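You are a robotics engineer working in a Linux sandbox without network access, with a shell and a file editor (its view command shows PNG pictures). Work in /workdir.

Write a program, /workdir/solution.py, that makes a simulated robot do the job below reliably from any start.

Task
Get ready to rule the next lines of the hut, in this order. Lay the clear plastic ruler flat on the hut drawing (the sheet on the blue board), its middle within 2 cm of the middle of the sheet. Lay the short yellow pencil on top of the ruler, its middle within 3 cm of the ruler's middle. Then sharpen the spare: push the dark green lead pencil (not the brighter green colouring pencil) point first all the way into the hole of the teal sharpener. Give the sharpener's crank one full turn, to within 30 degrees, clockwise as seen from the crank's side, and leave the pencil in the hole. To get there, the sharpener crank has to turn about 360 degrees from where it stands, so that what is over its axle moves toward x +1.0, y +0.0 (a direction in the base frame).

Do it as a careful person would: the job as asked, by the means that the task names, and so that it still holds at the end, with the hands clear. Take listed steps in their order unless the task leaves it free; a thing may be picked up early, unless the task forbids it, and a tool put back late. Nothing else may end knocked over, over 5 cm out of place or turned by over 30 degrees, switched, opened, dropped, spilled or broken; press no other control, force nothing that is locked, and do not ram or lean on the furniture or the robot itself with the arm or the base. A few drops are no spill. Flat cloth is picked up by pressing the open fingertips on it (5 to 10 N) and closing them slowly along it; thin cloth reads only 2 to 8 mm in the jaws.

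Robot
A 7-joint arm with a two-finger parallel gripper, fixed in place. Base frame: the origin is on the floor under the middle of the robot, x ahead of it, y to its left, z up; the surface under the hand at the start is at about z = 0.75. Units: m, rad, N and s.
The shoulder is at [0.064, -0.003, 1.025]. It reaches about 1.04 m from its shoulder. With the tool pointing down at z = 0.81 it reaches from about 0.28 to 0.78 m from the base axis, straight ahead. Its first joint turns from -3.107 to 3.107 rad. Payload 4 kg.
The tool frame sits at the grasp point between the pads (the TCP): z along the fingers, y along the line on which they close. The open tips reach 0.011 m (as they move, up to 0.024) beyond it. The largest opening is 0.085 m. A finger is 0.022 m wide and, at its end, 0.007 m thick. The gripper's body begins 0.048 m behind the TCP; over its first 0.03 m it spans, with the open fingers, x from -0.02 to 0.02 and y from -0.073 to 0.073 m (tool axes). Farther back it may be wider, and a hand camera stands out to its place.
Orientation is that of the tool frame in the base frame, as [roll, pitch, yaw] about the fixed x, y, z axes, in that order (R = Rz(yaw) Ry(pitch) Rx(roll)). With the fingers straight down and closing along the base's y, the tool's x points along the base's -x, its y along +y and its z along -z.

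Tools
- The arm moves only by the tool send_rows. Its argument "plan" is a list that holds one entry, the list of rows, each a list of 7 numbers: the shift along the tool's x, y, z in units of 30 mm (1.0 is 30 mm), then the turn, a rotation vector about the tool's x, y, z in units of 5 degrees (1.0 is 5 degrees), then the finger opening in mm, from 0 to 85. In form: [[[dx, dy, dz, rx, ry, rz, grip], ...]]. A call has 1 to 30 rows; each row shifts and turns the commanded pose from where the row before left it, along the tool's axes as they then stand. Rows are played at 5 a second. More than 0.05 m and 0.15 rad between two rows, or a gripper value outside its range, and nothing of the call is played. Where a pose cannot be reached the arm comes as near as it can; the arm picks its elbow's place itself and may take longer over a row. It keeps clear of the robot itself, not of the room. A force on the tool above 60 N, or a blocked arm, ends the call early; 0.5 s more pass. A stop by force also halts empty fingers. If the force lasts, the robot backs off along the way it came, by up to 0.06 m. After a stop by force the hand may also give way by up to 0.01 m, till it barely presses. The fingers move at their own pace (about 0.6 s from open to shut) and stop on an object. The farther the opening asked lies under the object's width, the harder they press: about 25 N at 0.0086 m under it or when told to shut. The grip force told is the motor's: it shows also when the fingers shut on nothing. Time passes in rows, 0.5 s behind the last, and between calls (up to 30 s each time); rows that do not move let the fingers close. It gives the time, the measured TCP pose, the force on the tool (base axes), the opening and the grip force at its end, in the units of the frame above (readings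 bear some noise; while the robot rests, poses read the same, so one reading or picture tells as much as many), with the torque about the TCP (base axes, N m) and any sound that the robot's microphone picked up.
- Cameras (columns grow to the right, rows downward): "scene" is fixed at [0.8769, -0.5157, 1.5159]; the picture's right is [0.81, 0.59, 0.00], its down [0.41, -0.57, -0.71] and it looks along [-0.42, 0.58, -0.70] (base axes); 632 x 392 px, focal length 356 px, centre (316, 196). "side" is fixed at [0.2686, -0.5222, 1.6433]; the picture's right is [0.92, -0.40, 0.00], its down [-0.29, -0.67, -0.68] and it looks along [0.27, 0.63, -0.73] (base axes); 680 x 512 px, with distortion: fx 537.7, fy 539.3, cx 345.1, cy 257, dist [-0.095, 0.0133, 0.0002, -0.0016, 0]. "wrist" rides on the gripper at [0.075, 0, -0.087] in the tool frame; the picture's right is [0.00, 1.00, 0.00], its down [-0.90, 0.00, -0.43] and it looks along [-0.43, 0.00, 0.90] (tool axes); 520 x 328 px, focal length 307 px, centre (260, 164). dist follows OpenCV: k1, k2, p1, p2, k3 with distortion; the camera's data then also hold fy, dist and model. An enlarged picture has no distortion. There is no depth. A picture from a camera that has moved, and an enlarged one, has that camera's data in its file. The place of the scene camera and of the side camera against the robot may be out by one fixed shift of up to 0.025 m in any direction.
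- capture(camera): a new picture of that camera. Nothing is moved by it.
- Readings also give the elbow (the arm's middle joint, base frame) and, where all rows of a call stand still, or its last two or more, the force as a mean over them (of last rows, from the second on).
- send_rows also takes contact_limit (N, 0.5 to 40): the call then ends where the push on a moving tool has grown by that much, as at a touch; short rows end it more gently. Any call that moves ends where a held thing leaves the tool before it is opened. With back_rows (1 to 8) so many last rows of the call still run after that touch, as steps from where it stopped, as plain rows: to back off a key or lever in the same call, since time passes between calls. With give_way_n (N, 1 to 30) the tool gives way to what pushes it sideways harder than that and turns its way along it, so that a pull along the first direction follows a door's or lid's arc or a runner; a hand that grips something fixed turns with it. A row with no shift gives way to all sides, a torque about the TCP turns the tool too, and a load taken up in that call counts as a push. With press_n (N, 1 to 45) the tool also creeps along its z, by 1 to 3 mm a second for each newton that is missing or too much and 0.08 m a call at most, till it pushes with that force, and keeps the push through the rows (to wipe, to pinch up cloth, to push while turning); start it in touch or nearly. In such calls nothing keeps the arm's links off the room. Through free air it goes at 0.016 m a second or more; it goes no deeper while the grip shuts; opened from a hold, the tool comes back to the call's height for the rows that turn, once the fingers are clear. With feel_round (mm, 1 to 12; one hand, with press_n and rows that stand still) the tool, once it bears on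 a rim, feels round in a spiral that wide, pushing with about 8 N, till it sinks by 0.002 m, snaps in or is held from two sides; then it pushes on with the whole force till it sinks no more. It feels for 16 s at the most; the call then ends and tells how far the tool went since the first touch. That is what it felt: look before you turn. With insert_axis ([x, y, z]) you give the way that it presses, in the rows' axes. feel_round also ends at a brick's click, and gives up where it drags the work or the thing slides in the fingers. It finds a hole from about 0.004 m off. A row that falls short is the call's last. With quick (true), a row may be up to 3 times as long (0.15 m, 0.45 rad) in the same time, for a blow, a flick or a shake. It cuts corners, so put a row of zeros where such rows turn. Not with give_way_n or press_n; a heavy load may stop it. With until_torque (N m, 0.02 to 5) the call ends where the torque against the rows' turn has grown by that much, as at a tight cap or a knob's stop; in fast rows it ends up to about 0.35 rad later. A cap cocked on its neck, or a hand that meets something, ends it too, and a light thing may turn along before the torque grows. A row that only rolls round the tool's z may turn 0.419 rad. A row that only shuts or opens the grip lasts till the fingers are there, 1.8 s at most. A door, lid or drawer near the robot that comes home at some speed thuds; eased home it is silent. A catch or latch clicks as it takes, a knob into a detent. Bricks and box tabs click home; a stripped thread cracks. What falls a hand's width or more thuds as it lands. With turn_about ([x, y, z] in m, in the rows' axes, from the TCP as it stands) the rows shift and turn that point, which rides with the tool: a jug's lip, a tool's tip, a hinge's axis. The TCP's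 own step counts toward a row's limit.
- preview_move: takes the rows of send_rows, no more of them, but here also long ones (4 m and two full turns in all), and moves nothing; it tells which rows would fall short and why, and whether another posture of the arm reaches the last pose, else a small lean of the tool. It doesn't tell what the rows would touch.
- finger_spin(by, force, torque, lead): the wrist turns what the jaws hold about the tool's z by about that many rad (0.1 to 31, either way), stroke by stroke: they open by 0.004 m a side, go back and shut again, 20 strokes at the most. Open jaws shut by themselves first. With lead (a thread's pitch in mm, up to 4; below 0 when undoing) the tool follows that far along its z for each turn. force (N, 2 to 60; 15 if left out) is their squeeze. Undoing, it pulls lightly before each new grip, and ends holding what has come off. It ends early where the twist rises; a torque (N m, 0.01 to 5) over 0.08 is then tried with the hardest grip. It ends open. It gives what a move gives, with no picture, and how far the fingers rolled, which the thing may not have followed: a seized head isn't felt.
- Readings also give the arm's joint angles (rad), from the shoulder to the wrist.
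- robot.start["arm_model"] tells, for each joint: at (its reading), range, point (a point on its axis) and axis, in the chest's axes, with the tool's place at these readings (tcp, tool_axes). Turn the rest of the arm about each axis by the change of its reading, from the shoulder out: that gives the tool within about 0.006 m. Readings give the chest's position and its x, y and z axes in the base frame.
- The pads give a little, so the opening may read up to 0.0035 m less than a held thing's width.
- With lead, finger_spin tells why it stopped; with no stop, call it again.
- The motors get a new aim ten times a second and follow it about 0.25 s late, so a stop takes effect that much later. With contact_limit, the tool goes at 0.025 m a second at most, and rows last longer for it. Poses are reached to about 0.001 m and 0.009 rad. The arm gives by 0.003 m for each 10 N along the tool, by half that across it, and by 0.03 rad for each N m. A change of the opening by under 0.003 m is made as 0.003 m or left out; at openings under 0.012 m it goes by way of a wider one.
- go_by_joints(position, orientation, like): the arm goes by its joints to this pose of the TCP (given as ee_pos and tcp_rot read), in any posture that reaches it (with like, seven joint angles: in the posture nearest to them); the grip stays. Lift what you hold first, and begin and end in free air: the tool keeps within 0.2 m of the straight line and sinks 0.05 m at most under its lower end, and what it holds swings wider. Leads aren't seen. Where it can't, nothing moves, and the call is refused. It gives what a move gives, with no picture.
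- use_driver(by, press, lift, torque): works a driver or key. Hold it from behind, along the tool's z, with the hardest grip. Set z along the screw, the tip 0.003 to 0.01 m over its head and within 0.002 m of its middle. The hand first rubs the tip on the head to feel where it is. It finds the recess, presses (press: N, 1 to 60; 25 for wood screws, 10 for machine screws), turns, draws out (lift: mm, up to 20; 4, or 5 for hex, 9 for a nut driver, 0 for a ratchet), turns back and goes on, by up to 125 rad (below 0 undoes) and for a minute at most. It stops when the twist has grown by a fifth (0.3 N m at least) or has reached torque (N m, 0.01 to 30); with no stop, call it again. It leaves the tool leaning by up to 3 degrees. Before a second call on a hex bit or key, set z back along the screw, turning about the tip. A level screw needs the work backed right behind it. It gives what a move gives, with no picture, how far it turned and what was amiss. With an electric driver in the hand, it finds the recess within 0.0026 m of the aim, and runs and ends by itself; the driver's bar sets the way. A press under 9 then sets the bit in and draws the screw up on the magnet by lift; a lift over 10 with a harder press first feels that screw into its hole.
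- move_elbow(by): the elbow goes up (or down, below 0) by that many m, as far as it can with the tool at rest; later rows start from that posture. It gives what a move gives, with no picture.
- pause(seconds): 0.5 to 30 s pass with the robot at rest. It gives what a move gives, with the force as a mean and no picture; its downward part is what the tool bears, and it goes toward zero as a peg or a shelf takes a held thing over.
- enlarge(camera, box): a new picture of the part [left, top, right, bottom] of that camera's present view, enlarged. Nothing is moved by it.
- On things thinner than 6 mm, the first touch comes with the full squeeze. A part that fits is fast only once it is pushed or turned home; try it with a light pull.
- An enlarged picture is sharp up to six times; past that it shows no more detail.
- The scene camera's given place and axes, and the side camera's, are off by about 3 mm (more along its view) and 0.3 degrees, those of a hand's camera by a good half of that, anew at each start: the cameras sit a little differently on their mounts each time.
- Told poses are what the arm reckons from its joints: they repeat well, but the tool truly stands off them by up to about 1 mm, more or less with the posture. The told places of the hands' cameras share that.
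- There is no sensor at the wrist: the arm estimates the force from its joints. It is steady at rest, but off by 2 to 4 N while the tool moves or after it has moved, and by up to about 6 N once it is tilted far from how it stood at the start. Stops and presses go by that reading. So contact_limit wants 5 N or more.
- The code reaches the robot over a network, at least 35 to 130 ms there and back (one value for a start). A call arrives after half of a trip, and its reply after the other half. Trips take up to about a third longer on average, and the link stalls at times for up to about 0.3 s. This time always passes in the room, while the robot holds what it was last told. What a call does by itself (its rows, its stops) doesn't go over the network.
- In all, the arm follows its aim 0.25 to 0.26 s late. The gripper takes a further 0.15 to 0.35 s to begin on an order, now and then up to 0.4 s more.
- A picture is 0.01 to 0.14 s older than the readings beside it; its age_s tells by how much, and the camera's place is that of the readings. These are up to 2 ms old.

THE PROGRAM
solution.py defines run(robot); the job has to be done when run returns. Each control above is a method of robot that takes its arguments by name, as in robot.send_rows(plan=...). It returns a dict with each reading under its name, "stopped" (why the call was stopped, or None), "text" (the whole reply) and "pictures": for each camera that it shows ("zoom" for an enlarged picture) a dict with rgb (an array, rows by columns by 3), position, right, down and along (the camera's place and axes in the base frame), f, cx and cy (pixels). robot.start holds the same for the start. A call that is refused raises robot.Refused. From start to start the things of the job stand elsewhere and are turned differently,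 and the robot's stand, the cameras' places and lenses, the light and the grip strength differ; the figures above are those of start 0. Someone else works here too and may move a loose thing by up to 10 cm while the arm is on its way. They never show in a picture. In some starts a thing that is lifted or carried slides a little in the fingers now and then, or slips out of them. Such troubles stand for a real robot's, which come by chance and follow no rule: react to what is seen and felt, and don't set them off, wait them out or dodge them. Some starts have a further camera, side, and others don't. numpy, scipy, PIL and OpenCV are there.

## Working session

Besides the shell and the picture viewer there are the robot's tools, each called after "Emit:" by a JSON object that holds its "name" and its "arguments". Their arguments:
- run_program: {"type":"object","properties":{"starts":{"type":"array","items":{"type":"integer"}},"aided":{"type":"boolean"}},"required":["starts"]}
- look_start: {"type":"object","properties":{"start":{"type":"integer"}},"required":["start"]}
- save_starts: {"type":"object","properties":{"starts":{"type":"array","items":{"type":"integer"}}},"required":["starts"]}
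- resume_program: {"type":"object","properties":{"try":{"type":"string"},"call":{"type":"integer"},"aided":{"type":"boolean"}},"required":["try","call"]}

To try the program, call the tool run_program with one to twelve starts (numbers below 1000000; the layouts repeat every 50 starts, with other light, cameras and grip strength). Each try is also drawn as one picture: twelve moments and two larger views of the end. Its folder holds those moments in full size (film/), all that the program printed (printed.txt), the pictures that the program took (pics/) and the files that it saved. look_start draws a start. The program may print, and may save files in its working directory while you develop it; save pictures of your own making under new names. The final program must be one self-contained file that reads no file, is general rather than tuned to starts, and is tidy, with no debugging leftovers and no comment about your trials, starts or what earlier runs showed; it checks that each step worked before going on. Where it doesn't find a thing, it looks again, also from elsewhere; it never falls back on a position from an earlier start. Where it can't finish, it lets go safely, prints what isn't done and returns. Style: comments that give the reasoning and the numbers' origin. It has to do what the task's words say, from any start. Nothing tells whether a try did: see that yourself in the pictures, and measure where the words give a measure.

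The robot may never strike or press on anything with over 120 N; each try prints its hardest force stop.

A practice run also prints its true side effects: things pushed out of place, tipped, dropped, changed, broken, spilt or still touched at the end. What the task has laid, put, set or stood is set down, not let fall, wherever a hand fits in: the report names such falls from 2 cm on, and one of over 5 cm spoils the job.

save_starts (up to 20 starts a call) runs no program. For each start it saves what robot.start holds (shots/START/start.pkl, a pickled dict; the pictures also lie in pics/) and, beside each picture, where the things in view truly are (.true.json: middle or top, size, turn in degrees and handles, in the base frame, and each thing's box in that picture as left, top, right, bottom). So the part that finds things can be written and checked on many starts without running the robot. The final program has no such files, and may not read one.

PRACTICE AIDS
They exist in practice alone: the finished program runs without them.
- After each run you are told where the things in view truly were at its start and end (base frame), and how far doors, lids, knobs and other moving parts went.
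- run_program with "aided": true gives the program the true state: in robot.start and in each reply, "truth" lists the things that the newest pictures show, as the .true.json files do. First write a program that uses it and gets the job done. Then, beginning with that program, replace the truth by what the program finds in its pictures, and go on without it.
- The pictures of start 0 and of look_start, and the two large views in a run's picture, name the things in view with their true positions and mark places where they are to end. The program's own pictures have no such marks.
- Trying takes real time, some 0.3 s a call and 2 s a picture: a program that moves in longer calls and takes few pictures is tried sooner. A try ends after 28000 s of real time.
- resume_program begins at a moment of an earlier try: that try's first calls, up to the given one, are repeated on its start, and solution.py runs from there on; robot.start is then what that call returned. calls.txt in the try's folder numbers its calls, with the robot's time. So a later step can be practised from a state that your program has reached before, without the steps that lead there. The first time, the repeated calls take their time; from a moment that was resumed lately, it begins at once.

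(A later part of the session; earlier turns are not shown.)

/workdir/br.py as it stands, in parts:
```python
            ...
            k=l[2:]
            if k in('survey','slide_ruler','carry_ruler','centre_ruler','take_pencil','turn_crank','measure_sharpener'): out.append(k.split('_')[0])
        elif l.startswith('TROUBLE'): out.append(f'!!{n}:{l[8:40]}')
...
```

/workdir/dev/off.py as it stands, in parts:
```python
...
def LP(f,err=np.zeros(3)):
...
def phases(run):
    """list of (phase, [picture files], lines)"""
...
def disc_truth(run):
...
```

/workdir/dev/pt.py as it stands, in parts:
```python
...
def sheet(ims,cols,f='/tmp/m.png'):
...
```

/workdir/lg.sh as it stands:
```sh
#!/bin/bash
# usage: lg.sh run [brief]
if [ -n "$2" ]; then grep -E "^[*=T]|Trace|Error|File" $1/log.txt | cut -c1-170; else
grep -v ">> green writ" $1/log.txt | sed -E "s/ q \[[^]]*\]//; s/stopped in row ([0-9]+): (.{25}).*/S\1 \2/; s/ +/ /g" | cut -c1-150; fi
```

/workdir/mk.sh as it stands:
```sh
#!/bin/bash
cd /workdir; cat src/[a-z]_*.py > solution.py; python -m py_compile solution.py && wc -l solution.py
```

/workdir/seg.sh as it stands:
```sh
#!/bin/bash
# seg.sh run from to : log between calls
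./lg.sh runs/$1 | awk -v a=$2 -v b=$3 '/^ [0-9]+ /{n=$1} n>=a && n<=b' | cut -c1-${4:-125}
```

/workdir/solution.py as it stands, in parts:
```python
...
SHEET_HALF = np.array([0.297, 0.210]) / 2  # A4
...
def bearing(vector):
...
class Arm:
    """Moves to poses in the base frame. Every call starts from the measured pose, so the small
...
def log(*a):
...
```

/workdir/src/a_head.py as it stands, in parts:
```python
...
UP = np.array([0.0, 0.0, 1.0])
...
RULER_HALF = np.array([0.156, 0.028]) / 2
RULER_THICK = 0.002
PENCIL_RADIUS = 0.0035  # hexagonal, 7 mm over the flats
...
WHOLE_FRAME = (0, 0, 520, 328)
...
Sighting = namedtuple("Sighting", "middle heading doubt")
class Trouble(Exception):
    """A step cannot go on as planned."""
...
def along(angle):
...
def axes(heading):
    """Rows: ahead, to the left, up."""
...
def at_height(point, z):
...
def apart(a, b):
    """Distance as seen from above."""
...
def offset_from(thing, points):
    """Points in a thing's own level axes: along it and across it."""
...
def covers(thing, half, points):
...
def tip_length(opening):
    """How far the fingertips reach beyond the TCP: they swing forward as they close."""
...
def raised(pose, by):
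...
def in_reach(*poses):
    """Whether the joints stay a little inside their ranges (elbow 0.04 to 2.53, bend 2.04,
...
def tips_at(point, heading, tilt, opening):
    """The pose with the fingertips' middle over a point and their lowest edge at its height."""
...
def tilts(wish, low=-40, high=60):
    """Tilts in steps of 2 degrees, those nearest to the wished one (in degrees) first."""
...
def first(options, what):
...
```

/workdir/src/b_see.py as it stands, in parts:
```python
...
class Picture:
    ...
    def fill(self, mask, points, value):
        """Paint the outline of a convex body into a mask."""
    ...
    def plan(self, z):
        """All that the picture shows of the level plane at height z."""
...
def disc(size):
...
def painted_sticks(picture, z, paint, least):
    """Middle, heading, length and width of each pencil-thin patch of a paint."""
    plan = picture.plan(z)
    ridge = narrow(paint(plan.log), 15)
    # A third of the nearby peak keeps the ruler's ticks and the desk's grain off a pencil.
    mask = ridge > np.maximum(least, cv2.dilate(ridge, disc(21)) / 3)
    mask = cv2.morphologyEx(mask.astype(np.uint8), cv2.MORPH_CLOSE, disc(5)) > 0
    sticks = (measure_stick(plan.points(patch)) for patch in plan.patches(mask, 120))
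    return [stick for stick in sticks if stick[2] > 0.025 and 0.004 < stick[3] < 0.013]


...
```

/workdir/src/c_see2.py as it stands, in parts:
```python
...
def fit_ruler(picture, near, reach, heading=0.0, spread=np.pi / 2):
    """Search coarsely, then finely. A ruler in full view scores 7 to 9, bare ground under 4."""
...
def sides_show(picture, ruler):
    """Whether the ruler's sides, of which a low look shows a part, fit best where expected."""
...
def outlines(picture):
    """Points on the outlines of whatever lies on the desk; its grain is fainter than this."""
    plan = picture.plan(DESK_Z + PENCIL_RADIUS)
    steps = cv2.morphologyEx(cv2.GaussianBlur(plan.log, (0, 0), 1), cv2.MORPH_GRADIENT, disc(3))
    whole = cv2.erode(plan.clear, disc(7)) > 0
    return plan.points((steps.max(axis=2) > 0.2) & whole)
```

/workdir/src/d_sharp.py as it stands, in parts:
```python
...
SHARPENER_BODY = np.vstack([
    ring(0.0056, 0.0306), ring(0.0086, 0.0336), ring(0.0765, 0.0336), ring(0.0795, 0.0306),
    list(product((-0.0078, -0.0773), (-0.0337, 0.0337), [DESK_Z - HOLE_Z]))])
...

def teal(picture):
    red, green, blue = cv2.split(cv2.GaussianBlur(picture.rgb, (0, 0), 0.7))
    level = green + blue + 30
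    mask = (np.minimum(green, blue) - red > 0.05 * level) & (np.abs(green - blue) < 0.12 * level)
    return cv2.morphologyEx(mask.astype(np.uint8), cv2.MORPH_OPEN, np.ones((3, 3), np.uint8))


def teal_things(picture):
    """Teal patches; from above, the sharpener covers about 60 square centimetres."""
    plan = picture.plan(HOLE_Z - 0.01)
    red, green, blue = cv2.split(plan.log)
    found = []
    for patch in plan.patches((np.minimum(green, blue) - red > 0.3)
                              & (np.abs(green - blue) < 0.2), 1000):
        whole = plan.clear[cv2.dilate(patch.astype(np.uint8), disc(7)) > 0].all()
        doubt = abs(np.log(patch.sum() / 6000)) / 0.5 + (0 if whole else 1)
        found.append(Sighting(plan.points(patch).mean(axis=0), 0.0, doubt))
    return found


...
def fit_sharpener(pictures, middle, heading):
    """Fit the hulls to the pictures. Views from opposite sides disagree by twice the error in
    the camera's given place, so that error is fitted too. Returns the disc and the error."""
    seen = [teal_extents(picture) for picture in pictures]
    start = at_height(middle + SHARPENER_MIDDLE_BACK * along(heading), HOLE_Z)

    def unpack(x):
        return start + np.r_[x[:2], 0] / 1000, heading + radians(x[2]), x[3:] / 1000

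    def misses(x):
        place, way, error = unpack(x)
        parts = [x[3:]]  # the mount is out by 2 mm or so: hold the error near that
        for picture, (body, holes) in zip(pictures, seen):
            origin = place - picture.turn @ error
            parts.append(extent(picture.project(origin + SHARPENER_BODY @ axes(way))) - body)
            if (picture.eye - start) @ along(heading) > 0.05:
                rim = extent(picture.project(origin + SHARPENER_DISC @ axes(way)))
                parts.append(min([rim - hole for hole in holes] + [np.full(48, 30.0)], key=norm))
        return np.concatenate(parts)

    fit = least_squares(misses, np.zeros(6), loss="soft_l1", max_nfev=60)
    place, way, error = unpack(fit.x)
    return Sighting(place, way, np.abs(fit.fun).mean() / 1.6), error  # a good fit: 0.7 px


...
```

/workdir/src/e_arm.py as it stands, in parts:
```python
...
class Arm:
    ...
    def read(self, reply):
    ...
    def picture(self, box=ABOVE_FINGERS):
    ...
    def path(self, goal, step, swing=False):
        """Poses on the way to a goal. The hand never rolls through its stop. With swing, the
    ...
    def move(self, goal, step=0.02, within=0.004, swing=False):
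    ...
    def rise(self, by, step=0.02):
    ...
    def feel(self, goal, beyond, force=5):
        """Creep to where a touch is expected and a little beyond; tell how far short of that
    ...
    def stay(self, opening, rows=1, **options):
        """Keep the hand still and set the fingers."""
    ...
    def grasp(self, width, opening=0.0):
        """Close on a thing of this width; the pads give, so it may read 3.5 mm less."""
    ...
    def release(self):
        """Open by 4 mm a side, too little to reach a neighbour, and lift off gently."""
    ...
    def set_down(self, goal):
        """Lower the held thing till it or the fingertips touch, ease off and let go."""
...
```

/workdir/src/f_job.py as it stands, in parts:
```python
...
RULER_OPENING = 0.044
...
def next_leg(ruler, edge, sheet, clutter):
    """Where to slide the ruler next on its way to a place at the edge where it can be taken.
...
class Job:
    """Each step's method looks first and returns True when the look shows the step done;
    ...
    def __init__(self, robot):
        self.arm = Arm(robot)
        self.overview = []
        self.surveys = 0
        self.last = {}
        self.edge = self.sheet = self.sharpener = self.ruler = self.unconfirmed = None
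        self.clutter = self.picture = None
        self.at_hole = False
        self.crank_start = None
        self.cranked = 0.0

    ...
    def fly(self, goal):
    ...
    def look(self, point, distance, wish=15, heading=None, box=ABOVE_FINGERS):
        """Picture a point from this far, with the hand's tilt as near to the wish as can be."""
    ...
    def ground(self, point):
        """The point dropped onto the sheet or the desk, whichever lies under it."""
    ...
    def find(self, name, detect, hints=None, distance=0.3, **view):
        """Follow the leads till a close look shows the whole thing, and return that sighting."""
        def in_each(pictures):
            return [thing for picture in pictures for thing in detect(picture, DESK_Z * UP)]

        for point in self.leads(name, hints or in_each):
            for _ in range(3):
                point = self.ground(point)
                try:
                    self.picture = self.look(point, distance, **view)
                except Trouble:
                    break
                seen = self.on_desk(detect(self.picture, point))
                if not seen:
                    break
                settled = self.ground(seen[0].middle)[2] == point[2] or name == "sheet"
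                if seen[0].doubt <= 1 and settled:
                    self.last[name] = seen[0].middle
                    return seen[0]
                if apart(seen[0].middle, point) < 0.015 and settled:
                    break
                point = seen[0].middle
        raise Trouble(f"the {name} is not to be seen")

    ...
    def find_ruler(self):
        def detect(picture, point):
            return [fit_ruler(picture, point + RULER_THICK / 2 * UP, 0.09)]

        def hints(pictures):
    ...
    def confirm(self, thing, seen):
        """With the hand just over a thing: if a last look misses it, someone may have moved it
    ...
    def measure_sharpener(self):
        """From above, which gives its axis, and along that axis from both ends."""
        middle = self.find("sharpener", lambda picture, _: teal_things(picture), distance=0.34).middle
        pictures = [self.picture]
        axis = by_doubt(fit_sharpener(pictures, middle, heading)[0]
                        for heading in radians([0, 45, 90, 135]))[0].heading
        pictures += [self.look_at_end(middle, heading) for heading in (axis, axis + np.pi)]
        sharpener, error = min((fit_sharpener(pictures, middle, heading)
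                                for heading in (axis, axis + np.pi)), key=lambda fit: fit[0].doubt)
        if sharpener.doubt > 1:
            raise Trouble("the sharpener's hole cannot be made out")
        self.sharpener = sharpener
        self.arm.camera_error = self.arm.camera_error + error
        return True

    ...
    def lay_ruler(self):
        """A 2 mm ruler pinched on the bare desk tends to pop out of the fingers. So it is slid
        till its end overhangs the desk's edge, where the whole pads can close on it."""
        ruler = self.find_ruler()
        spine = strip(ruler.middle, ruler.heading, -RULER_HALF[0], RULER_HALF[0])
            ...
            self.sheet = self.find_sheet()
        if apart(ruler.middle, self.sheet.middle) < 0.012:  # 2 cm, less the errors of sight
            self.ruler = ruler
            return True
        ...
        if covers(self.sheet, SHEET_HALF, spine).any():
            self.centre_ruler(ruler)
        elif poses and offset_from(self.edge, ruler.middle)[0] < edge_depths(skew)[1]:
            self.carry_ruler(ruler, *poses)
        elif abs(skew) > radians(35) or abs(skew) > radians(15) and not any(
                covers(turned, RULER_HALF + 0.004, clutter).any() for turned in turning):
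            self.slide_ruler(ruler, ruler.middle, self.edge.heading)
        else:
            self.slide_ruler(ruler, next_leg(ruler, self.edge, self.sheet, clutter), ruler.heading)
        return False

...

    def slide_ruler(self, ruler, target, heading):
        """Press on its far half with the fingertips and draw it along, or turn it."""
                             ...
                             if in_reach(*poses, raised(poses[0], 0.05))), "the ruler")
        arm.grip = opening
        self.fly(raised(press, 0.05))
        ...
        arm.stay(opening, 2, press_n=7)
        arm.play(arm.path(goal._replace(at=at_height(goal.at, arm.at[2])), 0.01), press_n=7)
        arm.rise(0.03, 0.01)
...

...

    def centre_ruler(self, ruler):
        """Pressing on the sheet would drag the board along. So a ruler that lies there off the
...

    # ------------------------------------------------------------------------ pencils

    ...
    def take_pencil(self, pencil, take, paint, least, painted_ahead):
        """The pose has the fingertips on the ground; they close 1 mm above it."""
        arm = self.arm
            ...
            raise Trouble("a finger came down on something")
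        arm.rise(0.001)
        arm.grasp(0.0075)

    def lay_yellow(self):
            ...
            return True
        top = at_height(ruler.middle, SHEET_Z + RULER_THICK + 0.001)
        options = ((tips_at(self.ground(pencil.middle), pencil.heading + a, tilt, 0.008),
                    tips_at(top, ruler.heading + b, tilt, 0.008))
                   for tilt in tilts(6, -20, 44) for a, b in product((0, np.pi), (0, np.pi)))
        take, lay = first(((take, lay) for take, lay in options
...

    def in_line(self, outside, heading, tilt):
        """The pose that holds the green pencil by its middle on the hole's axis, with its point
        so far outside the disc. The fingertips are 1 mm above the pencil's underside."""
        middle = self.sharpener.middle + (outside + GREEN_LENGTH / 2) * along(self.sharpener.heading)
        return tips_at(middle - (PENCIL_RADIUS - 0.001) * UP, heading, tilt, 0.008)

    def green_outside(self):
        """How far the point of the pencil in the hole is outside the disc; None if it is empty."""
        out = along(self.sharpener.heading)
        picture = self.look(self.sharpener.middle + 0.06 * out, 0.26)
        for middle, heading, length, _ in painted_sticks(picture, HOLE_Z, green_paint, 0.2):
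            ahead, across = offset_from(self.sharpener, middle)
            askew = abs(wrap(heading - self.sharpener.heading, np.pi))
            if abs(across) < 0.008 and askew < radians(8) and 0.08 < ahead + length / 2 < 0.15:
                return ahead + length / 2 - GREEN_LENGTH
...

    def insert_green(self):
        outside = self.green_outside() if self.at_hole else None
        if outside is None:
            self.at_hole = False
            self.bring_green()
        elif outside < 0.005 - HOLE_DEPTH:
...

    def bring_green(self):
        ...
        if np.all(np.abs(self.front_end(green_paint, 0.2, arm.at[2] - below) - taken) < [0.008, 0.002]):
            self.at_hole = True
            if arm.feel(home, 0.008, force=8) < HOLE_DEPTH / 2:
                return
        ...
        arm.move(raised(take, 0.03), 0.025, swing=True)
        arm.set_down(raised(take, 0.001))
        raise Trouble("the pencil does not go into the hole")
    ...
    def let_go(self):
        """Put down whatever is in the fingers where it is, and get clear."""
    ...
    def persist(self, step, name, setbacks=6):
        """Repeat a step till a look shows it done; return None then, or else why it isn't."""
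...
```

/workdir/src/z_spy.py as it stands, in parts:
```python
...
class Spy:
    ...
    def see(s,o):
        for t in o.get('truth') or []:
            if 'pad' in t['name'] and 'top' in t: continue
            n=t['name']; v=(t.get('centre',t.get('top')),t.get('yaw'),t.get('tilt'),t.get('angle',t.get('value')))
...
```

View /tmp/m.png

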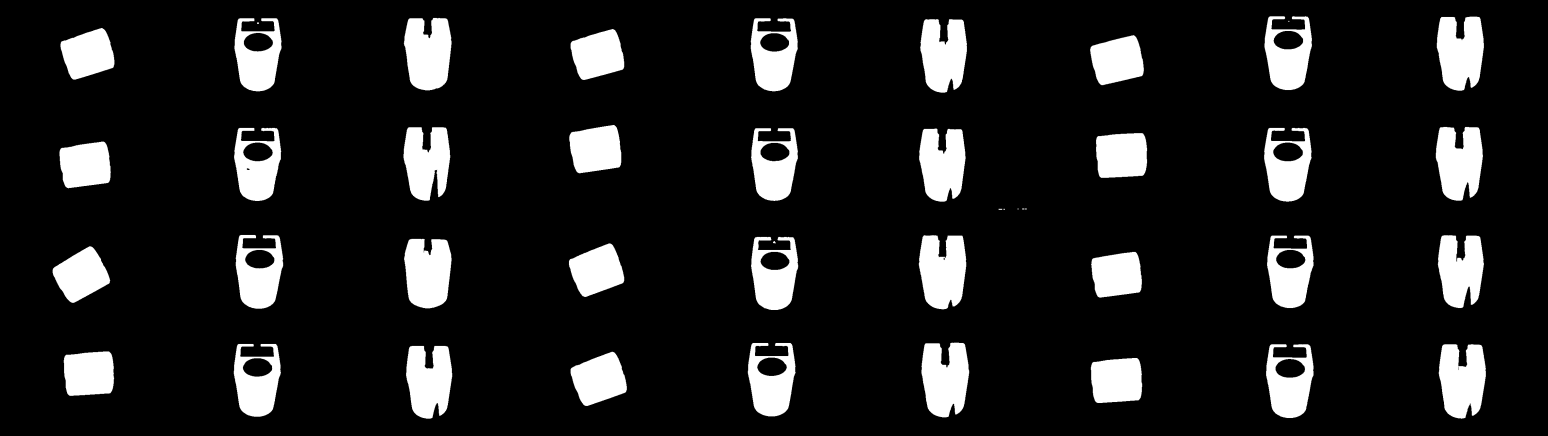

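```bash
cd /workdir && cat > dev/ed.py <<'EOF'
def sub(f,a,b):
    f='/workdir/src/'+f; s=open(f).read(); assert s.count(a)==1,(f,s.count(a),a); open(f,'w').write(s.replace(a,b))
def between(f,a,b,new):
    f='/workdir/src/'+f; s=open(f).read(); i=s.index(a); j=s.index(b,i); open(f,'w').write(s[:i]+new+s[j:])
EOF
python - <<'EOF'
import sys; sys.path.insert(0,'/workdir/dev')
from ed import *
between('d_sharp.py','def teal(picture):','def teal_things','''def teal(picture):
    """The limit goes with the body's own hue, so no colour cast turns pale things teal."""
    red, green, blue = cv2.split(cv2.GaussianBlur(picture.rgb, (0, 0), 0.7))
    level = green + blue + 30
    hue = (np.minimum(green, blue) - red) / level * (np.abs(green - blue) < 0.12 * level)
    mask = hue > max(0.3 * np.percentile(hue, 97), 0.04)
    return cv2.morphologyEx(mask.astype(np.uint8), cv2.MORPH_OPEN, np.ones((3, 3), np.uint8))


''')
sub('d_sharp.py','''    return Sighting(place, way, np.abs(fit.fun).mean() / 1.6), error  # a good fit: 0.7 px
''','''    worst = np.median(np.abs(fit.fun[3:]).reshape(-1, 48), axis=1).max()
    return Sighting(place, way, worst / 2.5), error  # a good fit misses by about a pixel
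''')
sub('b_see.py','''    mask = cv2.morphologyEx(mask.astype(np.uint8), cv2.MORPH_CLOSE, disc(5)) > 0
''','''    # Closing bridges the lettering on a pencil; opening cuts off thin lines that touch it.
    mask = cv2.morphologyEx(mask.astype(np.uint8), cv2.MORPH_CLOSE, disc(5))
    mask = cv2.morphologyEx(mask, cv2.MORPH_OPEN, disc(3)) > 0
''')
sub('c_see2.py','''    whole = cv2.erode(plan.clear, disc(7)) > 0
''','''    whole = cv2.erode(plan.clear, disc(25)) > 0  # well away from the fingers' own outline
''')
F='f_job.py'
between(F,'''                settled = self.ground(seen[0].middle)''','''        raise Trouble(f"the {name} is not''','''                thing = seen[0]
                level = self.ground(thing.middle)[2] == point[2] or name == "sheet"
                if level and thing.doubt <= 1 and apart(thing.middle, point) < 0.045:
                    self.last[name] = thing.middle
                    return thing
                if level and apart(thing.middle, point) < 0.015:
                    break
                point = thing.middle
''')
sub(F,'''            return [fit_ruler(picture, point + RULER_THICK / 2 * UP, 0.09)]
''','''            fit = fit_ruler(picture, point + RULER_THICK / 2 * UP, 0.09)
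            # Where it was laid, the pencil on it may hide half of one side.
            laid = self.ruler and apart(fit.middle, self.ruler.middle) < 0.008
            return [fit._replace(doubt=0.7 * fit.doubt) if laid else fit]
''')
sub(F,'< 0.012:  # 2 cm, less','< 0.011:  # 2 cm, less')
sub(F,'''            self.centre_ruler(ruler)
''','''            self.shift_ruler(ruler, self.sheet.middle, ruler.heading)
''')
sub(F,'''        elif abs(skew) > radians(35) or abs(skew) > radians(15) and not any(
                covers(turned, RULER_HALF + 0.004, clutter).any() for turned in turning):
            self.slide_ruler(ruler, ruler.middle, self.edge.heading)
        else:
            self.slide_ruler(ruler, next_leg(ruler, self.edge, self.sheet, clutter), ruler.heading)
''','''        elif abs(skew) > radians(35) or abs(skew) > radians(20) and not any(
                covers(turned, RULER_HALF + 0.004, clutter).any() for turned in turning):
            self.shift_ruler(ruler, self.ground(ruler.middle), self.edge.heading)
        else:
            self.slide_ruler(ruler, next_leg(ruler, self.edge, self.sheet, clutter))
''')
between(F,'    def slide_ruler(','        arm.grip = opening','''    def slide_ruler(self, ruler, target):
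        """Press on it with the fingertips and draw it along. It runs straightest when pressed
        near its middle, but the fingers must stay well over the desk, or it would tip."""
        arm, opening = self.arm, 0.008
        # The ruler lags behind the fingers by 7 % of the way and 3 mm.
        shift = (target - ruler.middle) * (1.07 + 0.003 / max(apart(target, ruler.middle), 0.01))
        depth = min(offset_from(self.edge, point)[0] for point in (ruler.middle, target))
        spot = ruler.middle + np.clip(0.07 - depth, 0.015, 0.045) * along(ruler.heading)
        poses = (tips_at(spot + RULER_THICK / 2 * UP, ruler.heading, tilt, opening)
                 for tilt in tilts(0, -24, 30))
        press = first((pose for pose in poses if in_reach(
            pose, raised(pose, 0.05), pose._replace(at=pose.at + shift))), "the ruler")
''')
sub(F,"arm.path(goal._replace(at=at_height(goal.at, arm.at[2])), 0.01)","arm.path(press._replace(at=arm.at + shift), 0.01)")
between(F,'    def centre_ruler(','    # ------------------------------------------------------------------------ pencils','''    def shift_ruler(self, ruler, target, heading):
        """Pinch it lightly and move it just clear of the ground. Unlike pressing on it, this
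        turns it, and on the sheet it doesn't drag the board along."""
        arm, width = self.arm, 2 * RULER_HALF[1]
        options = ([tips_at(self.ground(ruler.middle), ruler.heading + back, tilt, width),
                    tips_at(target, heading + back, tilt, width)]
                   for tilt in tilts(6, -16, 40) for back in (0, np.pi))
        take, lay = first((poses for poses in options
                           if in_reach(*poses, *(raised(pose, 0.03) for pose in poses))), "the ruler")
        arm.grip = RULER_OPENING
        self.fly(raised(take, 0.03))
        arm.move(raised(take, 0.016), within=0.001)
        self.confirm(ruler, sides_show(arm.picture(WHOLE_FRAME), ruler))
        # The tips reach farther as they close, and they must not ruck up the paper.
        growth = tip_length(width) - tip_length(RULER_OPENING)
        arm.feel(raised(take, -growth), 0.004)
        arm.move(take._replace(at=at_height(take.at, arm.at[2] + growth + 0.0002)), within=0.0005)
        arm.stay(width - 0.0013)  # any tighter, and the pads ride up over its edges
        arm.rise(max(lay.at[2] - take.at[2], 0) + 0.002, 0.003)
        arm.move(lay._replace(at=at_height(lay.at, arm.at[2])), 0.008)
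        arm.release()
        self.last["ruler"] = target

''')
sub(F,'''        """The pose has the fingertips on the ground; they close 1 mm above it."""''','''        """The fingertips close right on the ground, which takes them down to the pencil's
        underside; any higher, and it may squirt out below the pads."""''')
sub(F,'''        arm.rise(0.001)
        arm.grasp(0.0075)''','''        arm.grasp(0.0075)''')
sub(F,"for tilt in tilts(6, -20, 44)","for tilt in tilts(0, -20, 44)")
sub(F,"SHEET_Z + RULER_THICK + 0.001)","SHEET_Z + RULER_THICK)")
sub(F,"The fingertips are 1 mm above the pencil's underside.","The fingertips are level with the pencil's underside.")
sub(F,"(PENCIL_RADIUS - 0.001) * UP","PENCIL_RADIUS * UP")
sub(F,"arm.set_down(raised(take, 0.001))","arm.set_down(take)")
sub(F,'''        outside = self.green_outside() if self.at_hole else None
        if outside is None:
            self.at_hole = False
''','''        outside = self.green_outside()
        if outside is None:
''')
sub(F,"            self.at_hole = True\n","")
sub(F,"            self.at_hole = False\n","")
sub(F,"        self.at_hole = False\n","")
sub(F,'''        picture = self.look(self.sharpener.middle + 0.06 * out, 0.26)
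''','''        picture = self.look(self.sharpener.middle + 0.06 * out, 0.26)
        # The rim of the teal body would pass for more green paint.
        grown = (SHARPENER_BODY + [0.008, 0, 0]) * [1, 1.2, 1]
        picture.fill(picture.clear, self.sharpener.middle + grown @ axes(self.sharpener.heading), 0)
''')
sub('z_spy.py','centre_ruler','shift_ruler')
sub('z_spy.py',"if 'pad' in t['name'] and 'top' in t: continue","if 'pad' in t['name'] and 'top' in t or sum(x['name']==t['name'] for x in o['truth'])>1+('pad' in t['name']) or 'brush' in t['name']: continue")
EOF
sed -i 's/centre_ruler/shift_ruler/' br.py; ./mk.sh; cat > /tmp/f.py <<'EOF'
import sys,re; sys.path[:0]=['dev','.']
import off; from off import *
for run in sorted(glob.glob('runs/02*')+glob.glob('runs/019*')):
    P=phases(run); ph=[p for p in P if p[0]=='measure_sharpener'][0]; ps=[LP(f) for f in ph[1][-3:]]; T=disc_truth(run); m=T.middle-0.043*along(T.heading)
    o=run[5:]; s,e=fit_sharpener(ps,m,T.heading); o+=f' d{s.doubt:.2f} rev {fit_sharpener(ps,m,T.heading+np.pi)[0].doubt:.1f} top '+str([round(fit_sharpener(ps[:1],m,h)[0].doubt,1) for h in radians([0,45,90,135])]).replace('np.float64','')
    j=Job.__new__(Job); j.sharpener=s
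    for p in P:
        if p[0]=='insert_green' and p[2] and 'green_outside' in p[2][0]:
            j.look=lambda *a:LP(p[1][0],e); x=j.green_outside(); o+=f' {x and round(x*1000,1)}'
    print(o)
EOF
python /tmp/f.py
```

```text
1390 solution.py
019_start0 d0.27 rev 12.0 top [(1.6), (0.1), (0.1), (1.6)] -49.3 -48.6
019_start19 d0.24 rev 12.0 top [(1.9), (1.7), (0.2), (0.2)] -49.2 -49.6
020_start204 d0.59 rev 12.0 top [(1.7), (1.4), (0.1), (0.1)] -47.4 -49.5
020_start209 d0.32 rev 12.0 top [(1.6), (0.1), (0.1), (1.8)] -48.5 -48.6
020_start212 d0.26 rev 12.0 top [(1.4), (0.1), (1.4), (1.4)] -49.0 -49.2
020_start224 d0.32 rev 12.0 top [(1.9), (0.2), (0.2), (0.2)] -49.7 -50.0
020_start230 d0.37 rev 12.0 top [(1.7), (1.7), (0.1), (0.1)] -49.5 -49.0
020_start232 d0.30 rev 12.0 top [(1.7), (4.0), (0.1), (0.1)] -49.3 -49.1
020_start238 d0.53 rev 12.0 top [(4.0), (0.1), (0.1), (1.6)] -48.8
020_start241 d0.26 rev 12.0 top [(1.9), (0.1), (0.1), (4.2)] -49.1 -49.4
020_start246 d0.30 rev 12.0 top [(1.9), (0.2), (0.2), (0.2)] -49.5 -49.3
020_start248 d0.31 rev 12.0 top [(1.9), (0.2), (0.2), (0.2)] -49.2 -49.2
```

```bash
cd /workdir && python - <<'EOF'
import sys; sys.path.insert(0,'/workdir/dev')
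from ed import *
sub('f_job.py',"radians([0, 45, 90, 135]))","radians(range(0, 180, 30)))")
EOF
cat > dev/inj_ruler.py <<'EOF'

_move=Arm.move; DROPS=[]
def mv(self,goal,step=0.02,within=0.004,swing=False):
    if swing and self.held_width and self.held_width>0.02 and DROPS:
        want=DROPS.pop(0); P=self.path(goal,step/4,True)
        def out(p):
            o=np.abs(offset_from(JOB.sheet,p.at+0.064*along(p.heading)))-SHEET_HALF
            return o.max()
        p=next((p for p in P if out(p)<want),P[-1]); log('* DROP',want)
        _move(self,p,step,0.004,True); self.held_width=None; self.stay(0.045); self.stay(0.0); raise Trouble('injected slip')
    return _move(self,goal,step,within,swing)
Arm.move=mv
def _run(robot):
    rng=np.random.default_rng(int(abs(robot.start['ee_pos'][0])*1e4))
    job=Job(robot); job.persist(job.get_bearings,'sheet'); job.persist(job.measure_sharpener,'sharpener')
    DROPS.extend([rng.uniform(0.075,0.11),rng.uniform(-0.03,0.05)])
    log('TROUBLE RESULT',job.persist(job.lay_ruler,'ruler',9))
    for k in range(3):
        if job.ruler is None: break
        r=job.find_ruler(); job.ruler=None
        try: job.shift_ruler(r,job.sheet.middle-0.05*along(bearing(job.sheet.middle)+rng.uniform(-1.5,1.5)),r.heading)
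        except Trouble: job.let_go()
        log('TROUBLE RESULT',job.persist(job.lay_ruler,'ruler',5))
EOF
./mk.sh; cat dev/inj_ruler.py >> solution.py
```

```text
1390 solution.py
```

Emit:
{"name": "run_program", "arguments": {"starts": [209,200,224,205,213], "aided": true}}

```text
start 209: the program ran to its end; ended at 379 s after 286 calls; force stops 0; side effects: clear ruler was let fall 4 cm into its place; picture: runs/021_start209/film.png
truly, at the start (base frame, m): clear ruler middle [0.52, 0.061, 0.751], turned -45.0 degrees; green writing pad top [0.924, -0.008, 0.763], turned -135.0 degrees; short yellow pencil middle [0.718, 0.214, 0.754], turned -135.0 degrees; green soft lead pencil middle [0.442, -0.209, 0.754], turned -126.0 degrees; hole of the pencil sharpener top [0.427, -0.492, 0.824], turned -135.0 degrees; sharpener crank middle [0.391, -0.528, 0.8], turned to 0.0 degrees (shut 0.0, open 360.0); long set square middle [0.483, -0.364, 0.751], turned -131.0 degrees
truly, at the end (base frame, m): clear ruler middle [0.732, 0.105, 0.751], turned -14.0 degrees; green writing pad top [0.924, -0.008, 0.763], turned -135.0 degrees; short yellow pencil middle [0.718, 0.214, 0.754], turned -135.0 degrees; green soft lead pencil middle [0.442, -0.209, 0.754], turned -126.0 degrees; hole of the pencil sharpener top [0.427, -0.492, 0.824], turned -135.0 degrees; sharpener crank middle [0.391, -0.528, 0.8], turned to 0.0 degrees (shut 0.0, open 360.0); drawing of the hut middle [0.922, -0.003, 0.763], its own corners [[0.892, -0.182, 0.763], [1.102, 0.027, 0.763], [0.953, 0.176, 0.763], [0.743, -0.034, 0.763]], 100% lying open; green writing pad middle [0.924, -0.008, 0.761], turned 48.0 degrees; blue lap board middle [0.931, -0.013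, 0.755], turned 46.0 degrees; white eraser middle [0.689, -0.131, 0.756], turned -110.0 degrees; protractor middle [0.731, -0.24, 0.751], turned -143.0 degrees; even-sided set square middle [0.635, -0.331, 0.751], turned -131.0 degrees
truly, parts that move: sharpener crank turns from 0 (shut) to 360 (open) degrees: 0 at the start, 0 to 0 on the way, 0 at the end; shavings drawer slides from 0 (shut) to 50 (open) mm: 0 at the start, 0 to 0 on the way, 0 at the end

start 200: the program ran to its end; ended at 364 s after 255 calls; force stops 0; side effects: none; picture: runs/021_start200/film.png
truly, at the start (base frame, m): clear ruler middle [0.433, 0.156, 0.751], turned 0.0 degrees; green writing pad top [0.66, 0.498, 0.763], turned -90.0 degrees; short yellow pencil middle [0.376, 0.661, 0.754], turned -90.0 degrees; green soft lead pencil middle [0.342, -0.043, 0.754], turned -87.0 degrees; hole of the pencil sharpener top [0.65, -0.196, 0.824], turned -90.0 degrees; sharpener crank middle [0.65, -0.247, 0.8], turned to 0.0 degrees (shut 0.0, open 360.0)
truly, at the end (base frame, m): clear ruler middle [0.415, 0.413, 0.751], turned 29.0 degrees; green writing pad top [0.66, 0.498, 0.763], turned -90.0 degrees; short yellow pencil middle [0.376, 0.661, 0.754], turned -90.0 degrees; green soft lead pencil middle [0.342, -0.043, 0.754], turned -87.0 degrees; hole of the pencil sharpener top [0.65, -0.196, 0.824], turned -90.0 degrees; sharpener crank middle [0.65, -0.247, 0.8], turned to 0.0 degrees (shut 0.0, open 360.0); white eraser middle [0.58, 0.245, 0.756], turned -65.0 degrees; drawing of the hut middle [0.655, 0.5, 0.763], its own corners [[0.76, 0.351, 0.763], [0.76, 0.648, 0.763], [0.55, 0.649, 0.763], [0.55, 0.352, 0.763]], 100% lying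 open; green writing pad middle [0.66, 0.498, 0.761], turned 93.0 degrees; blue lap board middle [0.668, 0.499, 0.755], turned 91.0 degrees; protractor middle [0.686, 0.197, 0.751], turned -98.0 degrees; even-sided set square middle [0.683, 0.064, 0.751], turned -86.0 degrees
truly, parts that move: sharpener crank turns from 0 (shut) to 360 (open) degrees: 0 at the start, 0 to 0 on the way, 0 at the end; shavings drawer slides from 0 (shut) to 50 (open) mm: 0 at the start, 0 to 0 on the way, 0 at the end; lamp shade turns from -50 (shut) to 50 (open) degrees: -0 at the start, -0 to -0 on the way, -0 at the end; ink pad lid turns from 0 (shut) to 170 (open) degrees: 170 at the start, 170 to 170 on the way, 170 at the end

start 224: the program ran to its end; ended at 370 s after 259 calls; force stops 0; side effects: clear ruler was let fall 4 cm into its place; picture: runs/021_start224/film.png
truly, at the start (base frame, m): clear ruler middle [0.445, 0.334, 0.751], turned 0.0 degrees; green writing pad top [0.66, 0.648, 0.763], turned -90.0 degrees; short yellow pencil middle [0.354, 0.644, 0.754], turned -90.0 degrees; green soft lead pencil middle [0.283, 0.321, 0.754], turned 121.0 degrees; hole of the pencil sharpener top [0.65, -0.046, 0.824], turned -90.0 degrees; sharpener crank middle [0.65, -0.097, 0.8], turned to 0.0 degrees (shut 0.0, open 360.0); white eraser middle [0.58, 0.395, 0.756], turned -65.0 degrees; even-sided set square middle [0.683, 0.215, 0.751], turned -86.0 degrees; long set square middle [0.599, 0.084, 0.751], turned -86.0 degrees; protractor middle [0.686, 0.347, 0.751], turned -98.0 degrees; red coloured pencil middle [0.785, 0.269, 0.758], turned 89.0 degrees
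truly, at the end (base frame, m): clear ruler middle [0.462, 0.593, 0.751], turned 28.0 degrees; green writing pad top [0.66, 0.648, 0.763], turned -90.0 degrees; short yellow pencil middle [0.354, 0.644, 0.754], turned -90.0 degrees; green soft lead pencil middle [0.283, 0.321, 0.754], turned 121.0 degrees; hole of the pencil sharpener top [0.65, -0.046, 0.824], turned -90.0 degrees; sharpener crank middle [0.65, -0.097, 0.8], turned to 0.0 degrees (shut 0.0, open 360.0); drawing of the hut middle [0.655, 0.65, 0.763], its own corners [[0.76, 0.502, 0.763], [0.76, 0.799, 0.763], [0.55, 0.798, 0.763], [0.55, 0.501, 0.763]], 100% lying open; green writing pad middle [0.66, 0.648, 0.761], turned 93.0 degrees; blue lap board middle [0.668, 0.649, 0.755], turned 91.0 degrees; white eraser middle [0.58, 0.395, 0.756], turned -65.0 degrees; protractor middle [0.686, 0.347, 0.751], turned -98.0 degrees; even-sided set square middle [0.683, 0.215, 0.751], turned -86.0 degrees
truly, parts that move: sharpener crank turns from 0 (shut) to 360 (open) degrees: 0 at the start, 0 to 0 on the way, 0 at the end; shavings drawer slides from 0 (shut) to 50 (open) mm: 0 at the start, 0 to 0 on the way, 0 at the end; ink pad lid turns from 0 (shut) to 170 (open) degrees: 170 at the start, 170 to 170 on the way, 170 at the end

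start 205: the program ran to its end; ended at 377 s after 267 calls; force stops 0; side effects: clear ruler was let fall 4 cm into its place; picture: runs/021_start205/film.png
truly, at the start (base frame, m): clear ruler middle [0.29, 0.124, 0.751], turned 0.0 degrees; green writing pad top [0.61, 0.448, 0.763], turned -90.0 degrees; short yellow pencil middle [0.283, 0.581, 0.754], turned -90.0 degrees; green soft lead pencil middle [0.467, 0.01, 0.754], turned 19.0 degrees; hole of the pencil sharpener top [0.6, -0.246, 0.824], turned -90.0 degrees; sharpener crank middle [0.6, -0.297, 0.8], turned to 0.0 degrees (shut 0.0, open 360.0); long set square middle [0.549, -0.116, 0.751], turned -86.0 degrees; even-sided set square middle [0.633, 0.014, 0.751], turned -86.0 degrees; white eraser middle [0.53, 0.195, 0.756], turned -65.0 degrees; protractor middle [0.636, 0.147, 0.751], turned -98.0 degrees; red coloured pencil middle [0.735, 0.069, 0.758], turned 89.0 degrees
truly, at the end (base frame, m): clear ruler middle [0.402, 0.407, 0.751], turned 23.0 degrees; green writing pad top [0.61, 0.448, 0.763], turned -90.0 degrees; short yellow pencil middle [0.283, 0.581, 0.754], turned -90.0 degrees; green soft lead pencil middle [0.467, 0.01, 0.754], turned 19.0 degrees; hole of the pencil sharpener top [0.6, -0.246, 0.824], turned -90.0 degrees; sharpener crank middle [0.6, -0.297, 0.8], turned to 0.0 degrees (shut 0.0, open 360.0); drawing of the hut middle [0.605, 0.45, 0.763], its own corners [[0.71, 0.301, 0.763], [0.71, 0.598, 0.763], [0.5, 0.598, 0.763], [0.5, 0.301, 0.763]], 100% lying open; green writing pad middle [0.61, 0.448, 0.761], turned 93.0 degrees; blue lap board middle [0.618, 0.449, 0.755], turned 91.0 degrees; white eraser middle [0.53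, 0.195, 0.756], turned -65.0 degrees; protractor middle [0.636, 0.147, 0.751], turned -98.0 degrees; even-sided set square middle [0.633, 0.014, 0.751], turned -86.0 degrees; art brush middle [0.515, 0.85, 0.755], turned -91.0 degrees
truly, parts that move: sharpener crank turns from 0 (shut) to 360 (open) degrees: 0 at the start, 0 to 0 on the way, 0 at the end; shavings drawer slides from 0 (shut) to 50 (open) mm: 0 at the start, 0 to 0 on the way, 0 at the end; lamp shade turns from -50 (shut) to 50 (open) degrees: -0 at the start, -0 to -0 on the way, -0 at the end; ink pad lid turns from 0 (shut) to 170 (open) degrees: 170 at the start, 170 to 170 on the way, 170 at the end

start 213: the program ran to its end; ended at 289 s after 204 calls; force stops 0; side effects: ruler doesn't lie flat; picture: runs/021_start213/film.png
truly, at the start (base frame, m): clear ruler middle [0.311, 0.396, 0.751], turned 0.0 degrees; green writing pad top [0.66, 0.548, 0.763], turned -90.0 degrees; short yellow pencil middle [0.284, 0.5, 0.754], turned -90.0 degrees; green soft lead pencil middle [0.466, 0.32, 0.754], turned 68.0 degrees; hole of the pencil sharpener top [0.65, -0.146, 0.824], turned -90.0 degrees; sharpener crank middle [0.65, -0.197, 0.8], turned to 0.0 degrees (shut 0.0, open 360.0)
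truly, at the end (base frame, m): clear ruler middle [0.617, 0.567, 0.766], turned 48.0 degrees; green writing pad top [0.619, 0.577, 0.763], turned -89.0 degrees; short yellow pencil middle [0.284, 0.5, 0.754], turned -90.0 degrees; green soft lead pencil middle [0.466, 0.32, 0.754], turned 68.0 degrees; hole of the pencil sharpener top [0.65, -0.146, 0.824], turned -90.0 degrees; sharpener crank middle [0.65, -0.197, 0.8], turned to 0.0 degrees (shut 0.0, open 360.0); lamp shade middle [0.684, 0.592, 1.272], turned to -0.0 degrees (shut -50.0, open 50.0); white eraser middle [0.58, 0.295, 0.756], turned -65.0 degrees; drawing of the hut middle [0.615, 0.571, 0.766], its own corners [[0.714, 0.42, 0.763], [0.723, 0.717, 0.763], [0.516, 0.716, 0.771], [0.504, 0.428, 0.772]], 100% lying open; green writing pad middle [0.619, 0.577, 0.761], turned 94.0 degrees; blue lap board middle [0.668, 0.549, 0.755], turned 91.0 degrees; protractor middle [0.686, 0.247, 0.751], turned -98.0 degrees
truly, parts that move: sharpener crank turns from 0 (shut) to 360 (open) degrees: 0 at the start, 0 to 0 on the way, 0 at the end; right table drawer slides from 0 (shut) to 320 (open) mm: 0 at the start, 0 to 0 on the way, 0 at the end; shavings drawer slides from 0 (shut) to 50 (open) mm: 0 at the start, 0 to 0 on the way, 0 at the end; ink pad lid turns from 0 (shut) to 170 (open) degrees: 170 at the start, 170 to 170 on the way, 170 at the end; lamp shade turns from -50 (shut) to 50 (open) degrees: -0 at the start, -0 to -0 on the way, -0 at the end
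```

```bash
cd /workdir; python br.py runs/021*
```

```text
021_start200 survey sh measure sh ru slide ru slide ru carry !!61:injected slip ru slide ru@77(0.56 [3.7, -0.8]) shift ru shift ru shift ru shift ru shift ru shift ru shift ru shift ru shift ru@197(0.56 [3.9, 0.1]) shift ru shift ru shift ru shift !!255:RESULT injected slip
021_start205 survey sh measure sh ru slide ru slide ru carry !!60:injected slip ru shift ru@82(0.56 [3.7, -2.0]) shift ru@97(0.56 [3.7, -0.5]) shift ru shift ru shift ru shift ru shift ru shift ru shift ru shift ru@212(0.56 [4.1, -0.7]) shift ru@226(0.56 [3.6, -0.2]) shift ru@239(0.56 [3.6, -0.7]) shift ru@254(0.56 [3.7, -0.8]) shift !!267:RESULT injected slip
021_start209 survey sh measure sh ru slide ru carry !!52:injected slip ru slide ru shift ru shift ru shift ru shift ru shift ru shift ru shift ru shift ru shift ru shift ru shift ru shift ru shift ru shift !!286:RESULT injected slip
021_start213 survey sh measure sh ru slide ru carry STOP49:row 8: the held thing left the too !!49:it slipped out of the fingers ru slide ru slide ru slide ru carry !!90:injected slip ru sh shift ru sh !!117:RESULT None ru@119(0.40 [-0.9, 2.6]) shift ru sh shift ru sh !!160:RESULT None ru shift ru sh !!184:RESULT None ru shift ru sh !!204:RESULT None
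021_start224 survey sh measure sh ru slide ru slide ru slide ru carry !!71:injected slip ru shift ru shift ru shift ru shift ru shift ru shift ru shift ru shift ru shift ru shift ru shift ru shift ru shift !!259:RESULT injected slip
```

```bash
cd /workdir && ./seg.sh 021_start200 77 106 | grep -v "pic$"; echo; ./seg.sh 021_start213 88 160 | grep -v "pic$" | grep -E -A1 "shift|feel|>>|TROU|DROP" | grep -v "^--" | cut -c1-115 | head -90
```

```text
= find ruler [0.4124 0.4099 0.751 ] 29.0 doubt 0.56 err [ 3.7 -0.8] -1.0
* shift_ruler
 78 126s send 5 [0.41 0.4094 0.8031] F [0 0 0] w 44.4 
 79 127s send 1 [0.4098 0.408 0.7907] F [0 0 0] w 44.4 
= low ruler score (np.float32(7.7393923), array([0.4104, 0.4093, 0.751 ]), np.float64(0.506145483078353))
= confirm True
 81 131s send 12 conta=5 [0.4109 0.4094 0.7708] F [-1 0 1] w 44.4 S12 the force on the tool cha
= feel -1.5
 82 132s send 1 [0.4107 0.408 0.773 ] F [-1 0 -2] w 44.4 
 83 132s send 1 [0.4101 0.4089 0.773 ] F [-1 0 -1] w 44.4 
 84 134s send 1 [0.4101 0.4089 0.773 ] F [-1 0 -1] w 26.4 
 >> clear ruler ([0.415, 0.411, 0.751], 29.0, 0, None) in tool [ 3. 0.5 22.4]
 85 134s send 1 [0.41 0.4093 0.7752] F [-1 0 -1] w 26.4 
 86 137s send 9 [0.41 0.4097 0.7746] F [-1 0 0] w 26.4 
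 87 138s send 1 [0.41 0.4097 0.7746] F [-1 0 0] w 34.5 
 88 140s send 4 [0.4092 0.4092 0.8001] F [ 0 0 -1] w 34.5 
* lay_ruler
 89 142s send 7 [0.3813 0.3748 0.9473] F [0 0 0] w 85.2 
= find ruler [0.4124 0.4098 0.751 ] 29.0 doubt 0.56 err [ 2.9 -0.3] -0.0
* shift_ruler
 91 144s send 5 [0.4105 0.4091 0.8043] F [ 0 -1 0] w 44.1 
 92 145s send 1 [0.4105 0.4085 0.79 ] F [0 0 1] w 44.1 
= low ruler score (np.float32(8.443787), array([0.4112, 0.4098, 0.751 ]), np.float64(0.506145483078353))
= confirm True
 94 148s send 11 conta=5 [0.4101 0.4087 0.7709] F [0 0 1] w 44.1 S11 the force on the tool cha
= feel -1.4
 95 149s send 1 [0.4104 0.4088 0.7731] F [0 1 0] w 44.1 
 96 150s send 1 [0.4104 0.4088 0.773 ] F [0 1 0] w 26.7 
 97 151s send 1 [0.4104 0.4089 0.7753] F [ 0 0 -1] w 26.7 
 98 154s send 9 [0.4103 0.4096 0.7746] F [ 0 -1 0] w 26.7 
 99 155s send 1 [0.4104 0.4095 0.7746] F [ 0 -1 0] w 34.8 
 100 156s send 4 [0.4099 0.41 0.8004] F [ 0 -1 -1] w 34.8 
* lay_ruler
 101 158s send 7 [0.3816 0.3743 0.9465] F [ 0 -1 -1] w 85.2 
= find ruler [0.4121 0.4103 0.751 ] 30.0 doubt 0.56 err [ 2.9 -0.8] 1.0
* shift_ruler
 103 162s send 5 [0.4095 0.4097 0.8041] F [0 0 0] w 44.1 
 104 163s send 1 [0.4101 0.4088 0.791 ] F [ 0 0 -1] w 44.1 
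= low ruler score (np.float32(8.920653), array([0.4117, 0.41 , 0.751 ]), np.float64(0.5235987755982966))
= confirm True
 106 166s send 12 conta=5 [0.4106 0.4087 0.7708] F [0 0 0] w 44.1 S12 the force on the tool cha
= feel -1.5

 >> clear ruler ([0.51, 0.536, 0.791], 31.0, 0, None) in tool [62.9 0.8 24.9]
 89 139s send 1 [0.4539 0.5027 0.8093] F [-1 -1 0] w 45.5 
 >> clear ruler ([0.51, 0.535, 0.759], 32.0, 6, None) in tool [59. 2.2 56.9]
 90 140s send 1 [0.4539 0.5027 0.8094] F [-1 -1 0] w 0.0 
TROUBLE injected slip
* let_go
* shift_ruler
 100 154s send 10 [0.5069 0.533 0.8055] F [0 1 1] w 43.9 
= feel 0.8
 104 158s send 1 [0.5071 0.5311 0.7766] F [ 0 -1 0] w 43.9 
 >> clear ruler ([0.511, 0.534, 0.759], 32.0, 6, None) in tool [-1.1 0.2 18.6]
 109 163s send 6 [0.5067 0.5322 0.7924] F [-2 0 0] w 28.1 
 >> clear ruler ([0.511, 0.535, 0.774], 32.0, 6, None) in tool [-0.9 0. 19.1]
 110 168s send 19 [0.6517 0.5444 0.7925] F [0 0 0] w 27.6 
 >> clear ruler ([0.656, 0.547, 0.775], 32.0, 6, None) in tool [-0.6 0.1 18.2]
 111 169s send 1 [0.6516 0.5443 0.7921] F [-2 0 0] w 35.6 
 >> clear ruler ([0.656, 0.547, 0.764], 32.0, 0, None) in tool [-3.7 0. 28.3]
 112 170s send 4 [0.6525 0.5445 0.8171] F [-2 0 -1] w 35.6 
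TROUBLE RESULT None
 118 179s send 7 [0.5982 0.4913 0.9497] F [-1 1 1] w 85.3 
* shift_ruler
 120 181s send 4 [0.6525 0.5417 0.8186] F [-1 -1 1] w 43.9 
 >> clear ruler ([0.657, 0.541, 0.764], 34.0, 0, None) in tool [-3.3 3.3 24.3]
 127 191s send 3 conta=5 [0.6522 0.5417 0.788 ] F [-1 0 1] w 43.9 S3 the force on the tool cha
 >> clear ruler ([0.646, 0.533, 0.764], 30.0, 0, None) in tool [-16.9 4. 19.7]
 >> drawing of the ([0.656, 0.551, 0.763], None, None, None) in tool [-0.1 -6. 26.3]
= feel 1.5
 128 191s send 1 [0.6511 0.5409 0.7898] F [-2 0 -1] w 43.9 
 >> clear ruler ([0.647, 0.532, 0.764], 30.0, 0, None) in tool [-15.7 5.4 22.1]
 129 192s send 1 [0.653 0.5416 0.7906] F [-1 1 0] w 43.9 
 >> clear ruler ([0.645, 0.531, 0.774], 50.0, 46, None) in tool [-15.4 5.4 11.7]
 >> drawing of the ([0.655, 0.553, 0.763], None, None, None) in tool [ 0.3 -7.9 28.6]
 132 195s send 1 [0.6513 0.5412 0.7926] F [-2 0 0] w 27.3 
 >> clear ruler ([0.646, 0.53, 0.764], 46.0, 0, None) in tool [-18.9 6.6 23.9]
 >> drawing of the ([0.657, 0.552, 0.763], None, None, None) in tool [ 0.8 -6.2 31.4]
 133 197s send 7 [0.6014 0.5416 0.7919] F [-1 1 -2] w 27.3 
* shift_ruler
 141 210s send 12 [0.6417 0.5225 0.8185] F [-1 0 -1] w 43.9 
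 >> clear ruler ([0.643, 0.526, 0.764], 46.0, 0, None) in tool [-4.7 -0.8 23.5]
 >> drawing of the ([0.656, 0.55, 0.763], None, None, None) in tool [19.9 -8.5 32.8]
 146 217s send 3 conta=5 [0.6416 0.5234 0.7878] F [-2 0 3] w 43.9 S3 the force on the tool cha
 >> clear ruler ([0.644, 0.526, 0.764], 44.0, 0, None) in tool [-4.1 -0.1 23.7]
= feel 1.3
 147 218s send 1 [0.6403 0.5224 0.7887] F [-1 0 0] w 43.9 
 >> clear ruler ([0.645, 0.528, 0.764], 45.0, 1, None) in tool [-0.6 -0.4 25.7]
 148 219s send 1 [0.641 0.5239 0.7914] F [-2 1 -1] w 43.9 
 >> clear ruler ([0.645, 0.528, 0.764], 45.0, 0, None) in tool [-3. -0.2 27.8]
 149 220s send 1 [0.6418 0.5228 0.7906] F [-2 0 -1] w 43.9 
 >> clear ruler ([0.645, 0.528, 0.764], 44.0, 0, None) in tool [-2.4 -0.3 25.7]
 >> drawing of the ([0.655, 0.547, 0.763], None, None, None) in tool [16.9 -6.5 32.9]
 151 222s send 1 [0.6413 0.5237 0.7897] F [-2 2 0] w 26.8 
 >> clear ruler ([0.657, 0.539, 0.791], 44.0, 111, None) in tool [21.3 0.5 5.5]
 >> drawing of the ([0.654, 0.548, 0.763], None, None, None) in tool [16.8 -8. 33.5]
 152 223s send 1 [0.6413 0.5233 0.7903] F [-2 1 -2] w 26.8 
 >> clear ruler ([0.66, 0.542, 0.764], 46.0, 180, None) in tool [17.2 0.2 33.1]
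 >> drawing of the ([0.655, 0.547, 0.763], None, None, None) in tool [16.9 -6.9 34.1]
 153 225s send 4 [0.6538 0.5462 0.792 ] F [-2 0 1] w 26.8 
 >> clear ruler ([0.661, 0.537, 0.764], 46.0, 180, None) in tool [-10. 11.6 26.2]
 >> drawing of the ([0.656, 0.541, 0.763], None, None, None) in tool [-10.9 5.2 27. ]
 154 226s send 1 [0.6538 0.5462 0.7917] F [-2 0 1] w 34.8 
TROUBLE RESULT None
```

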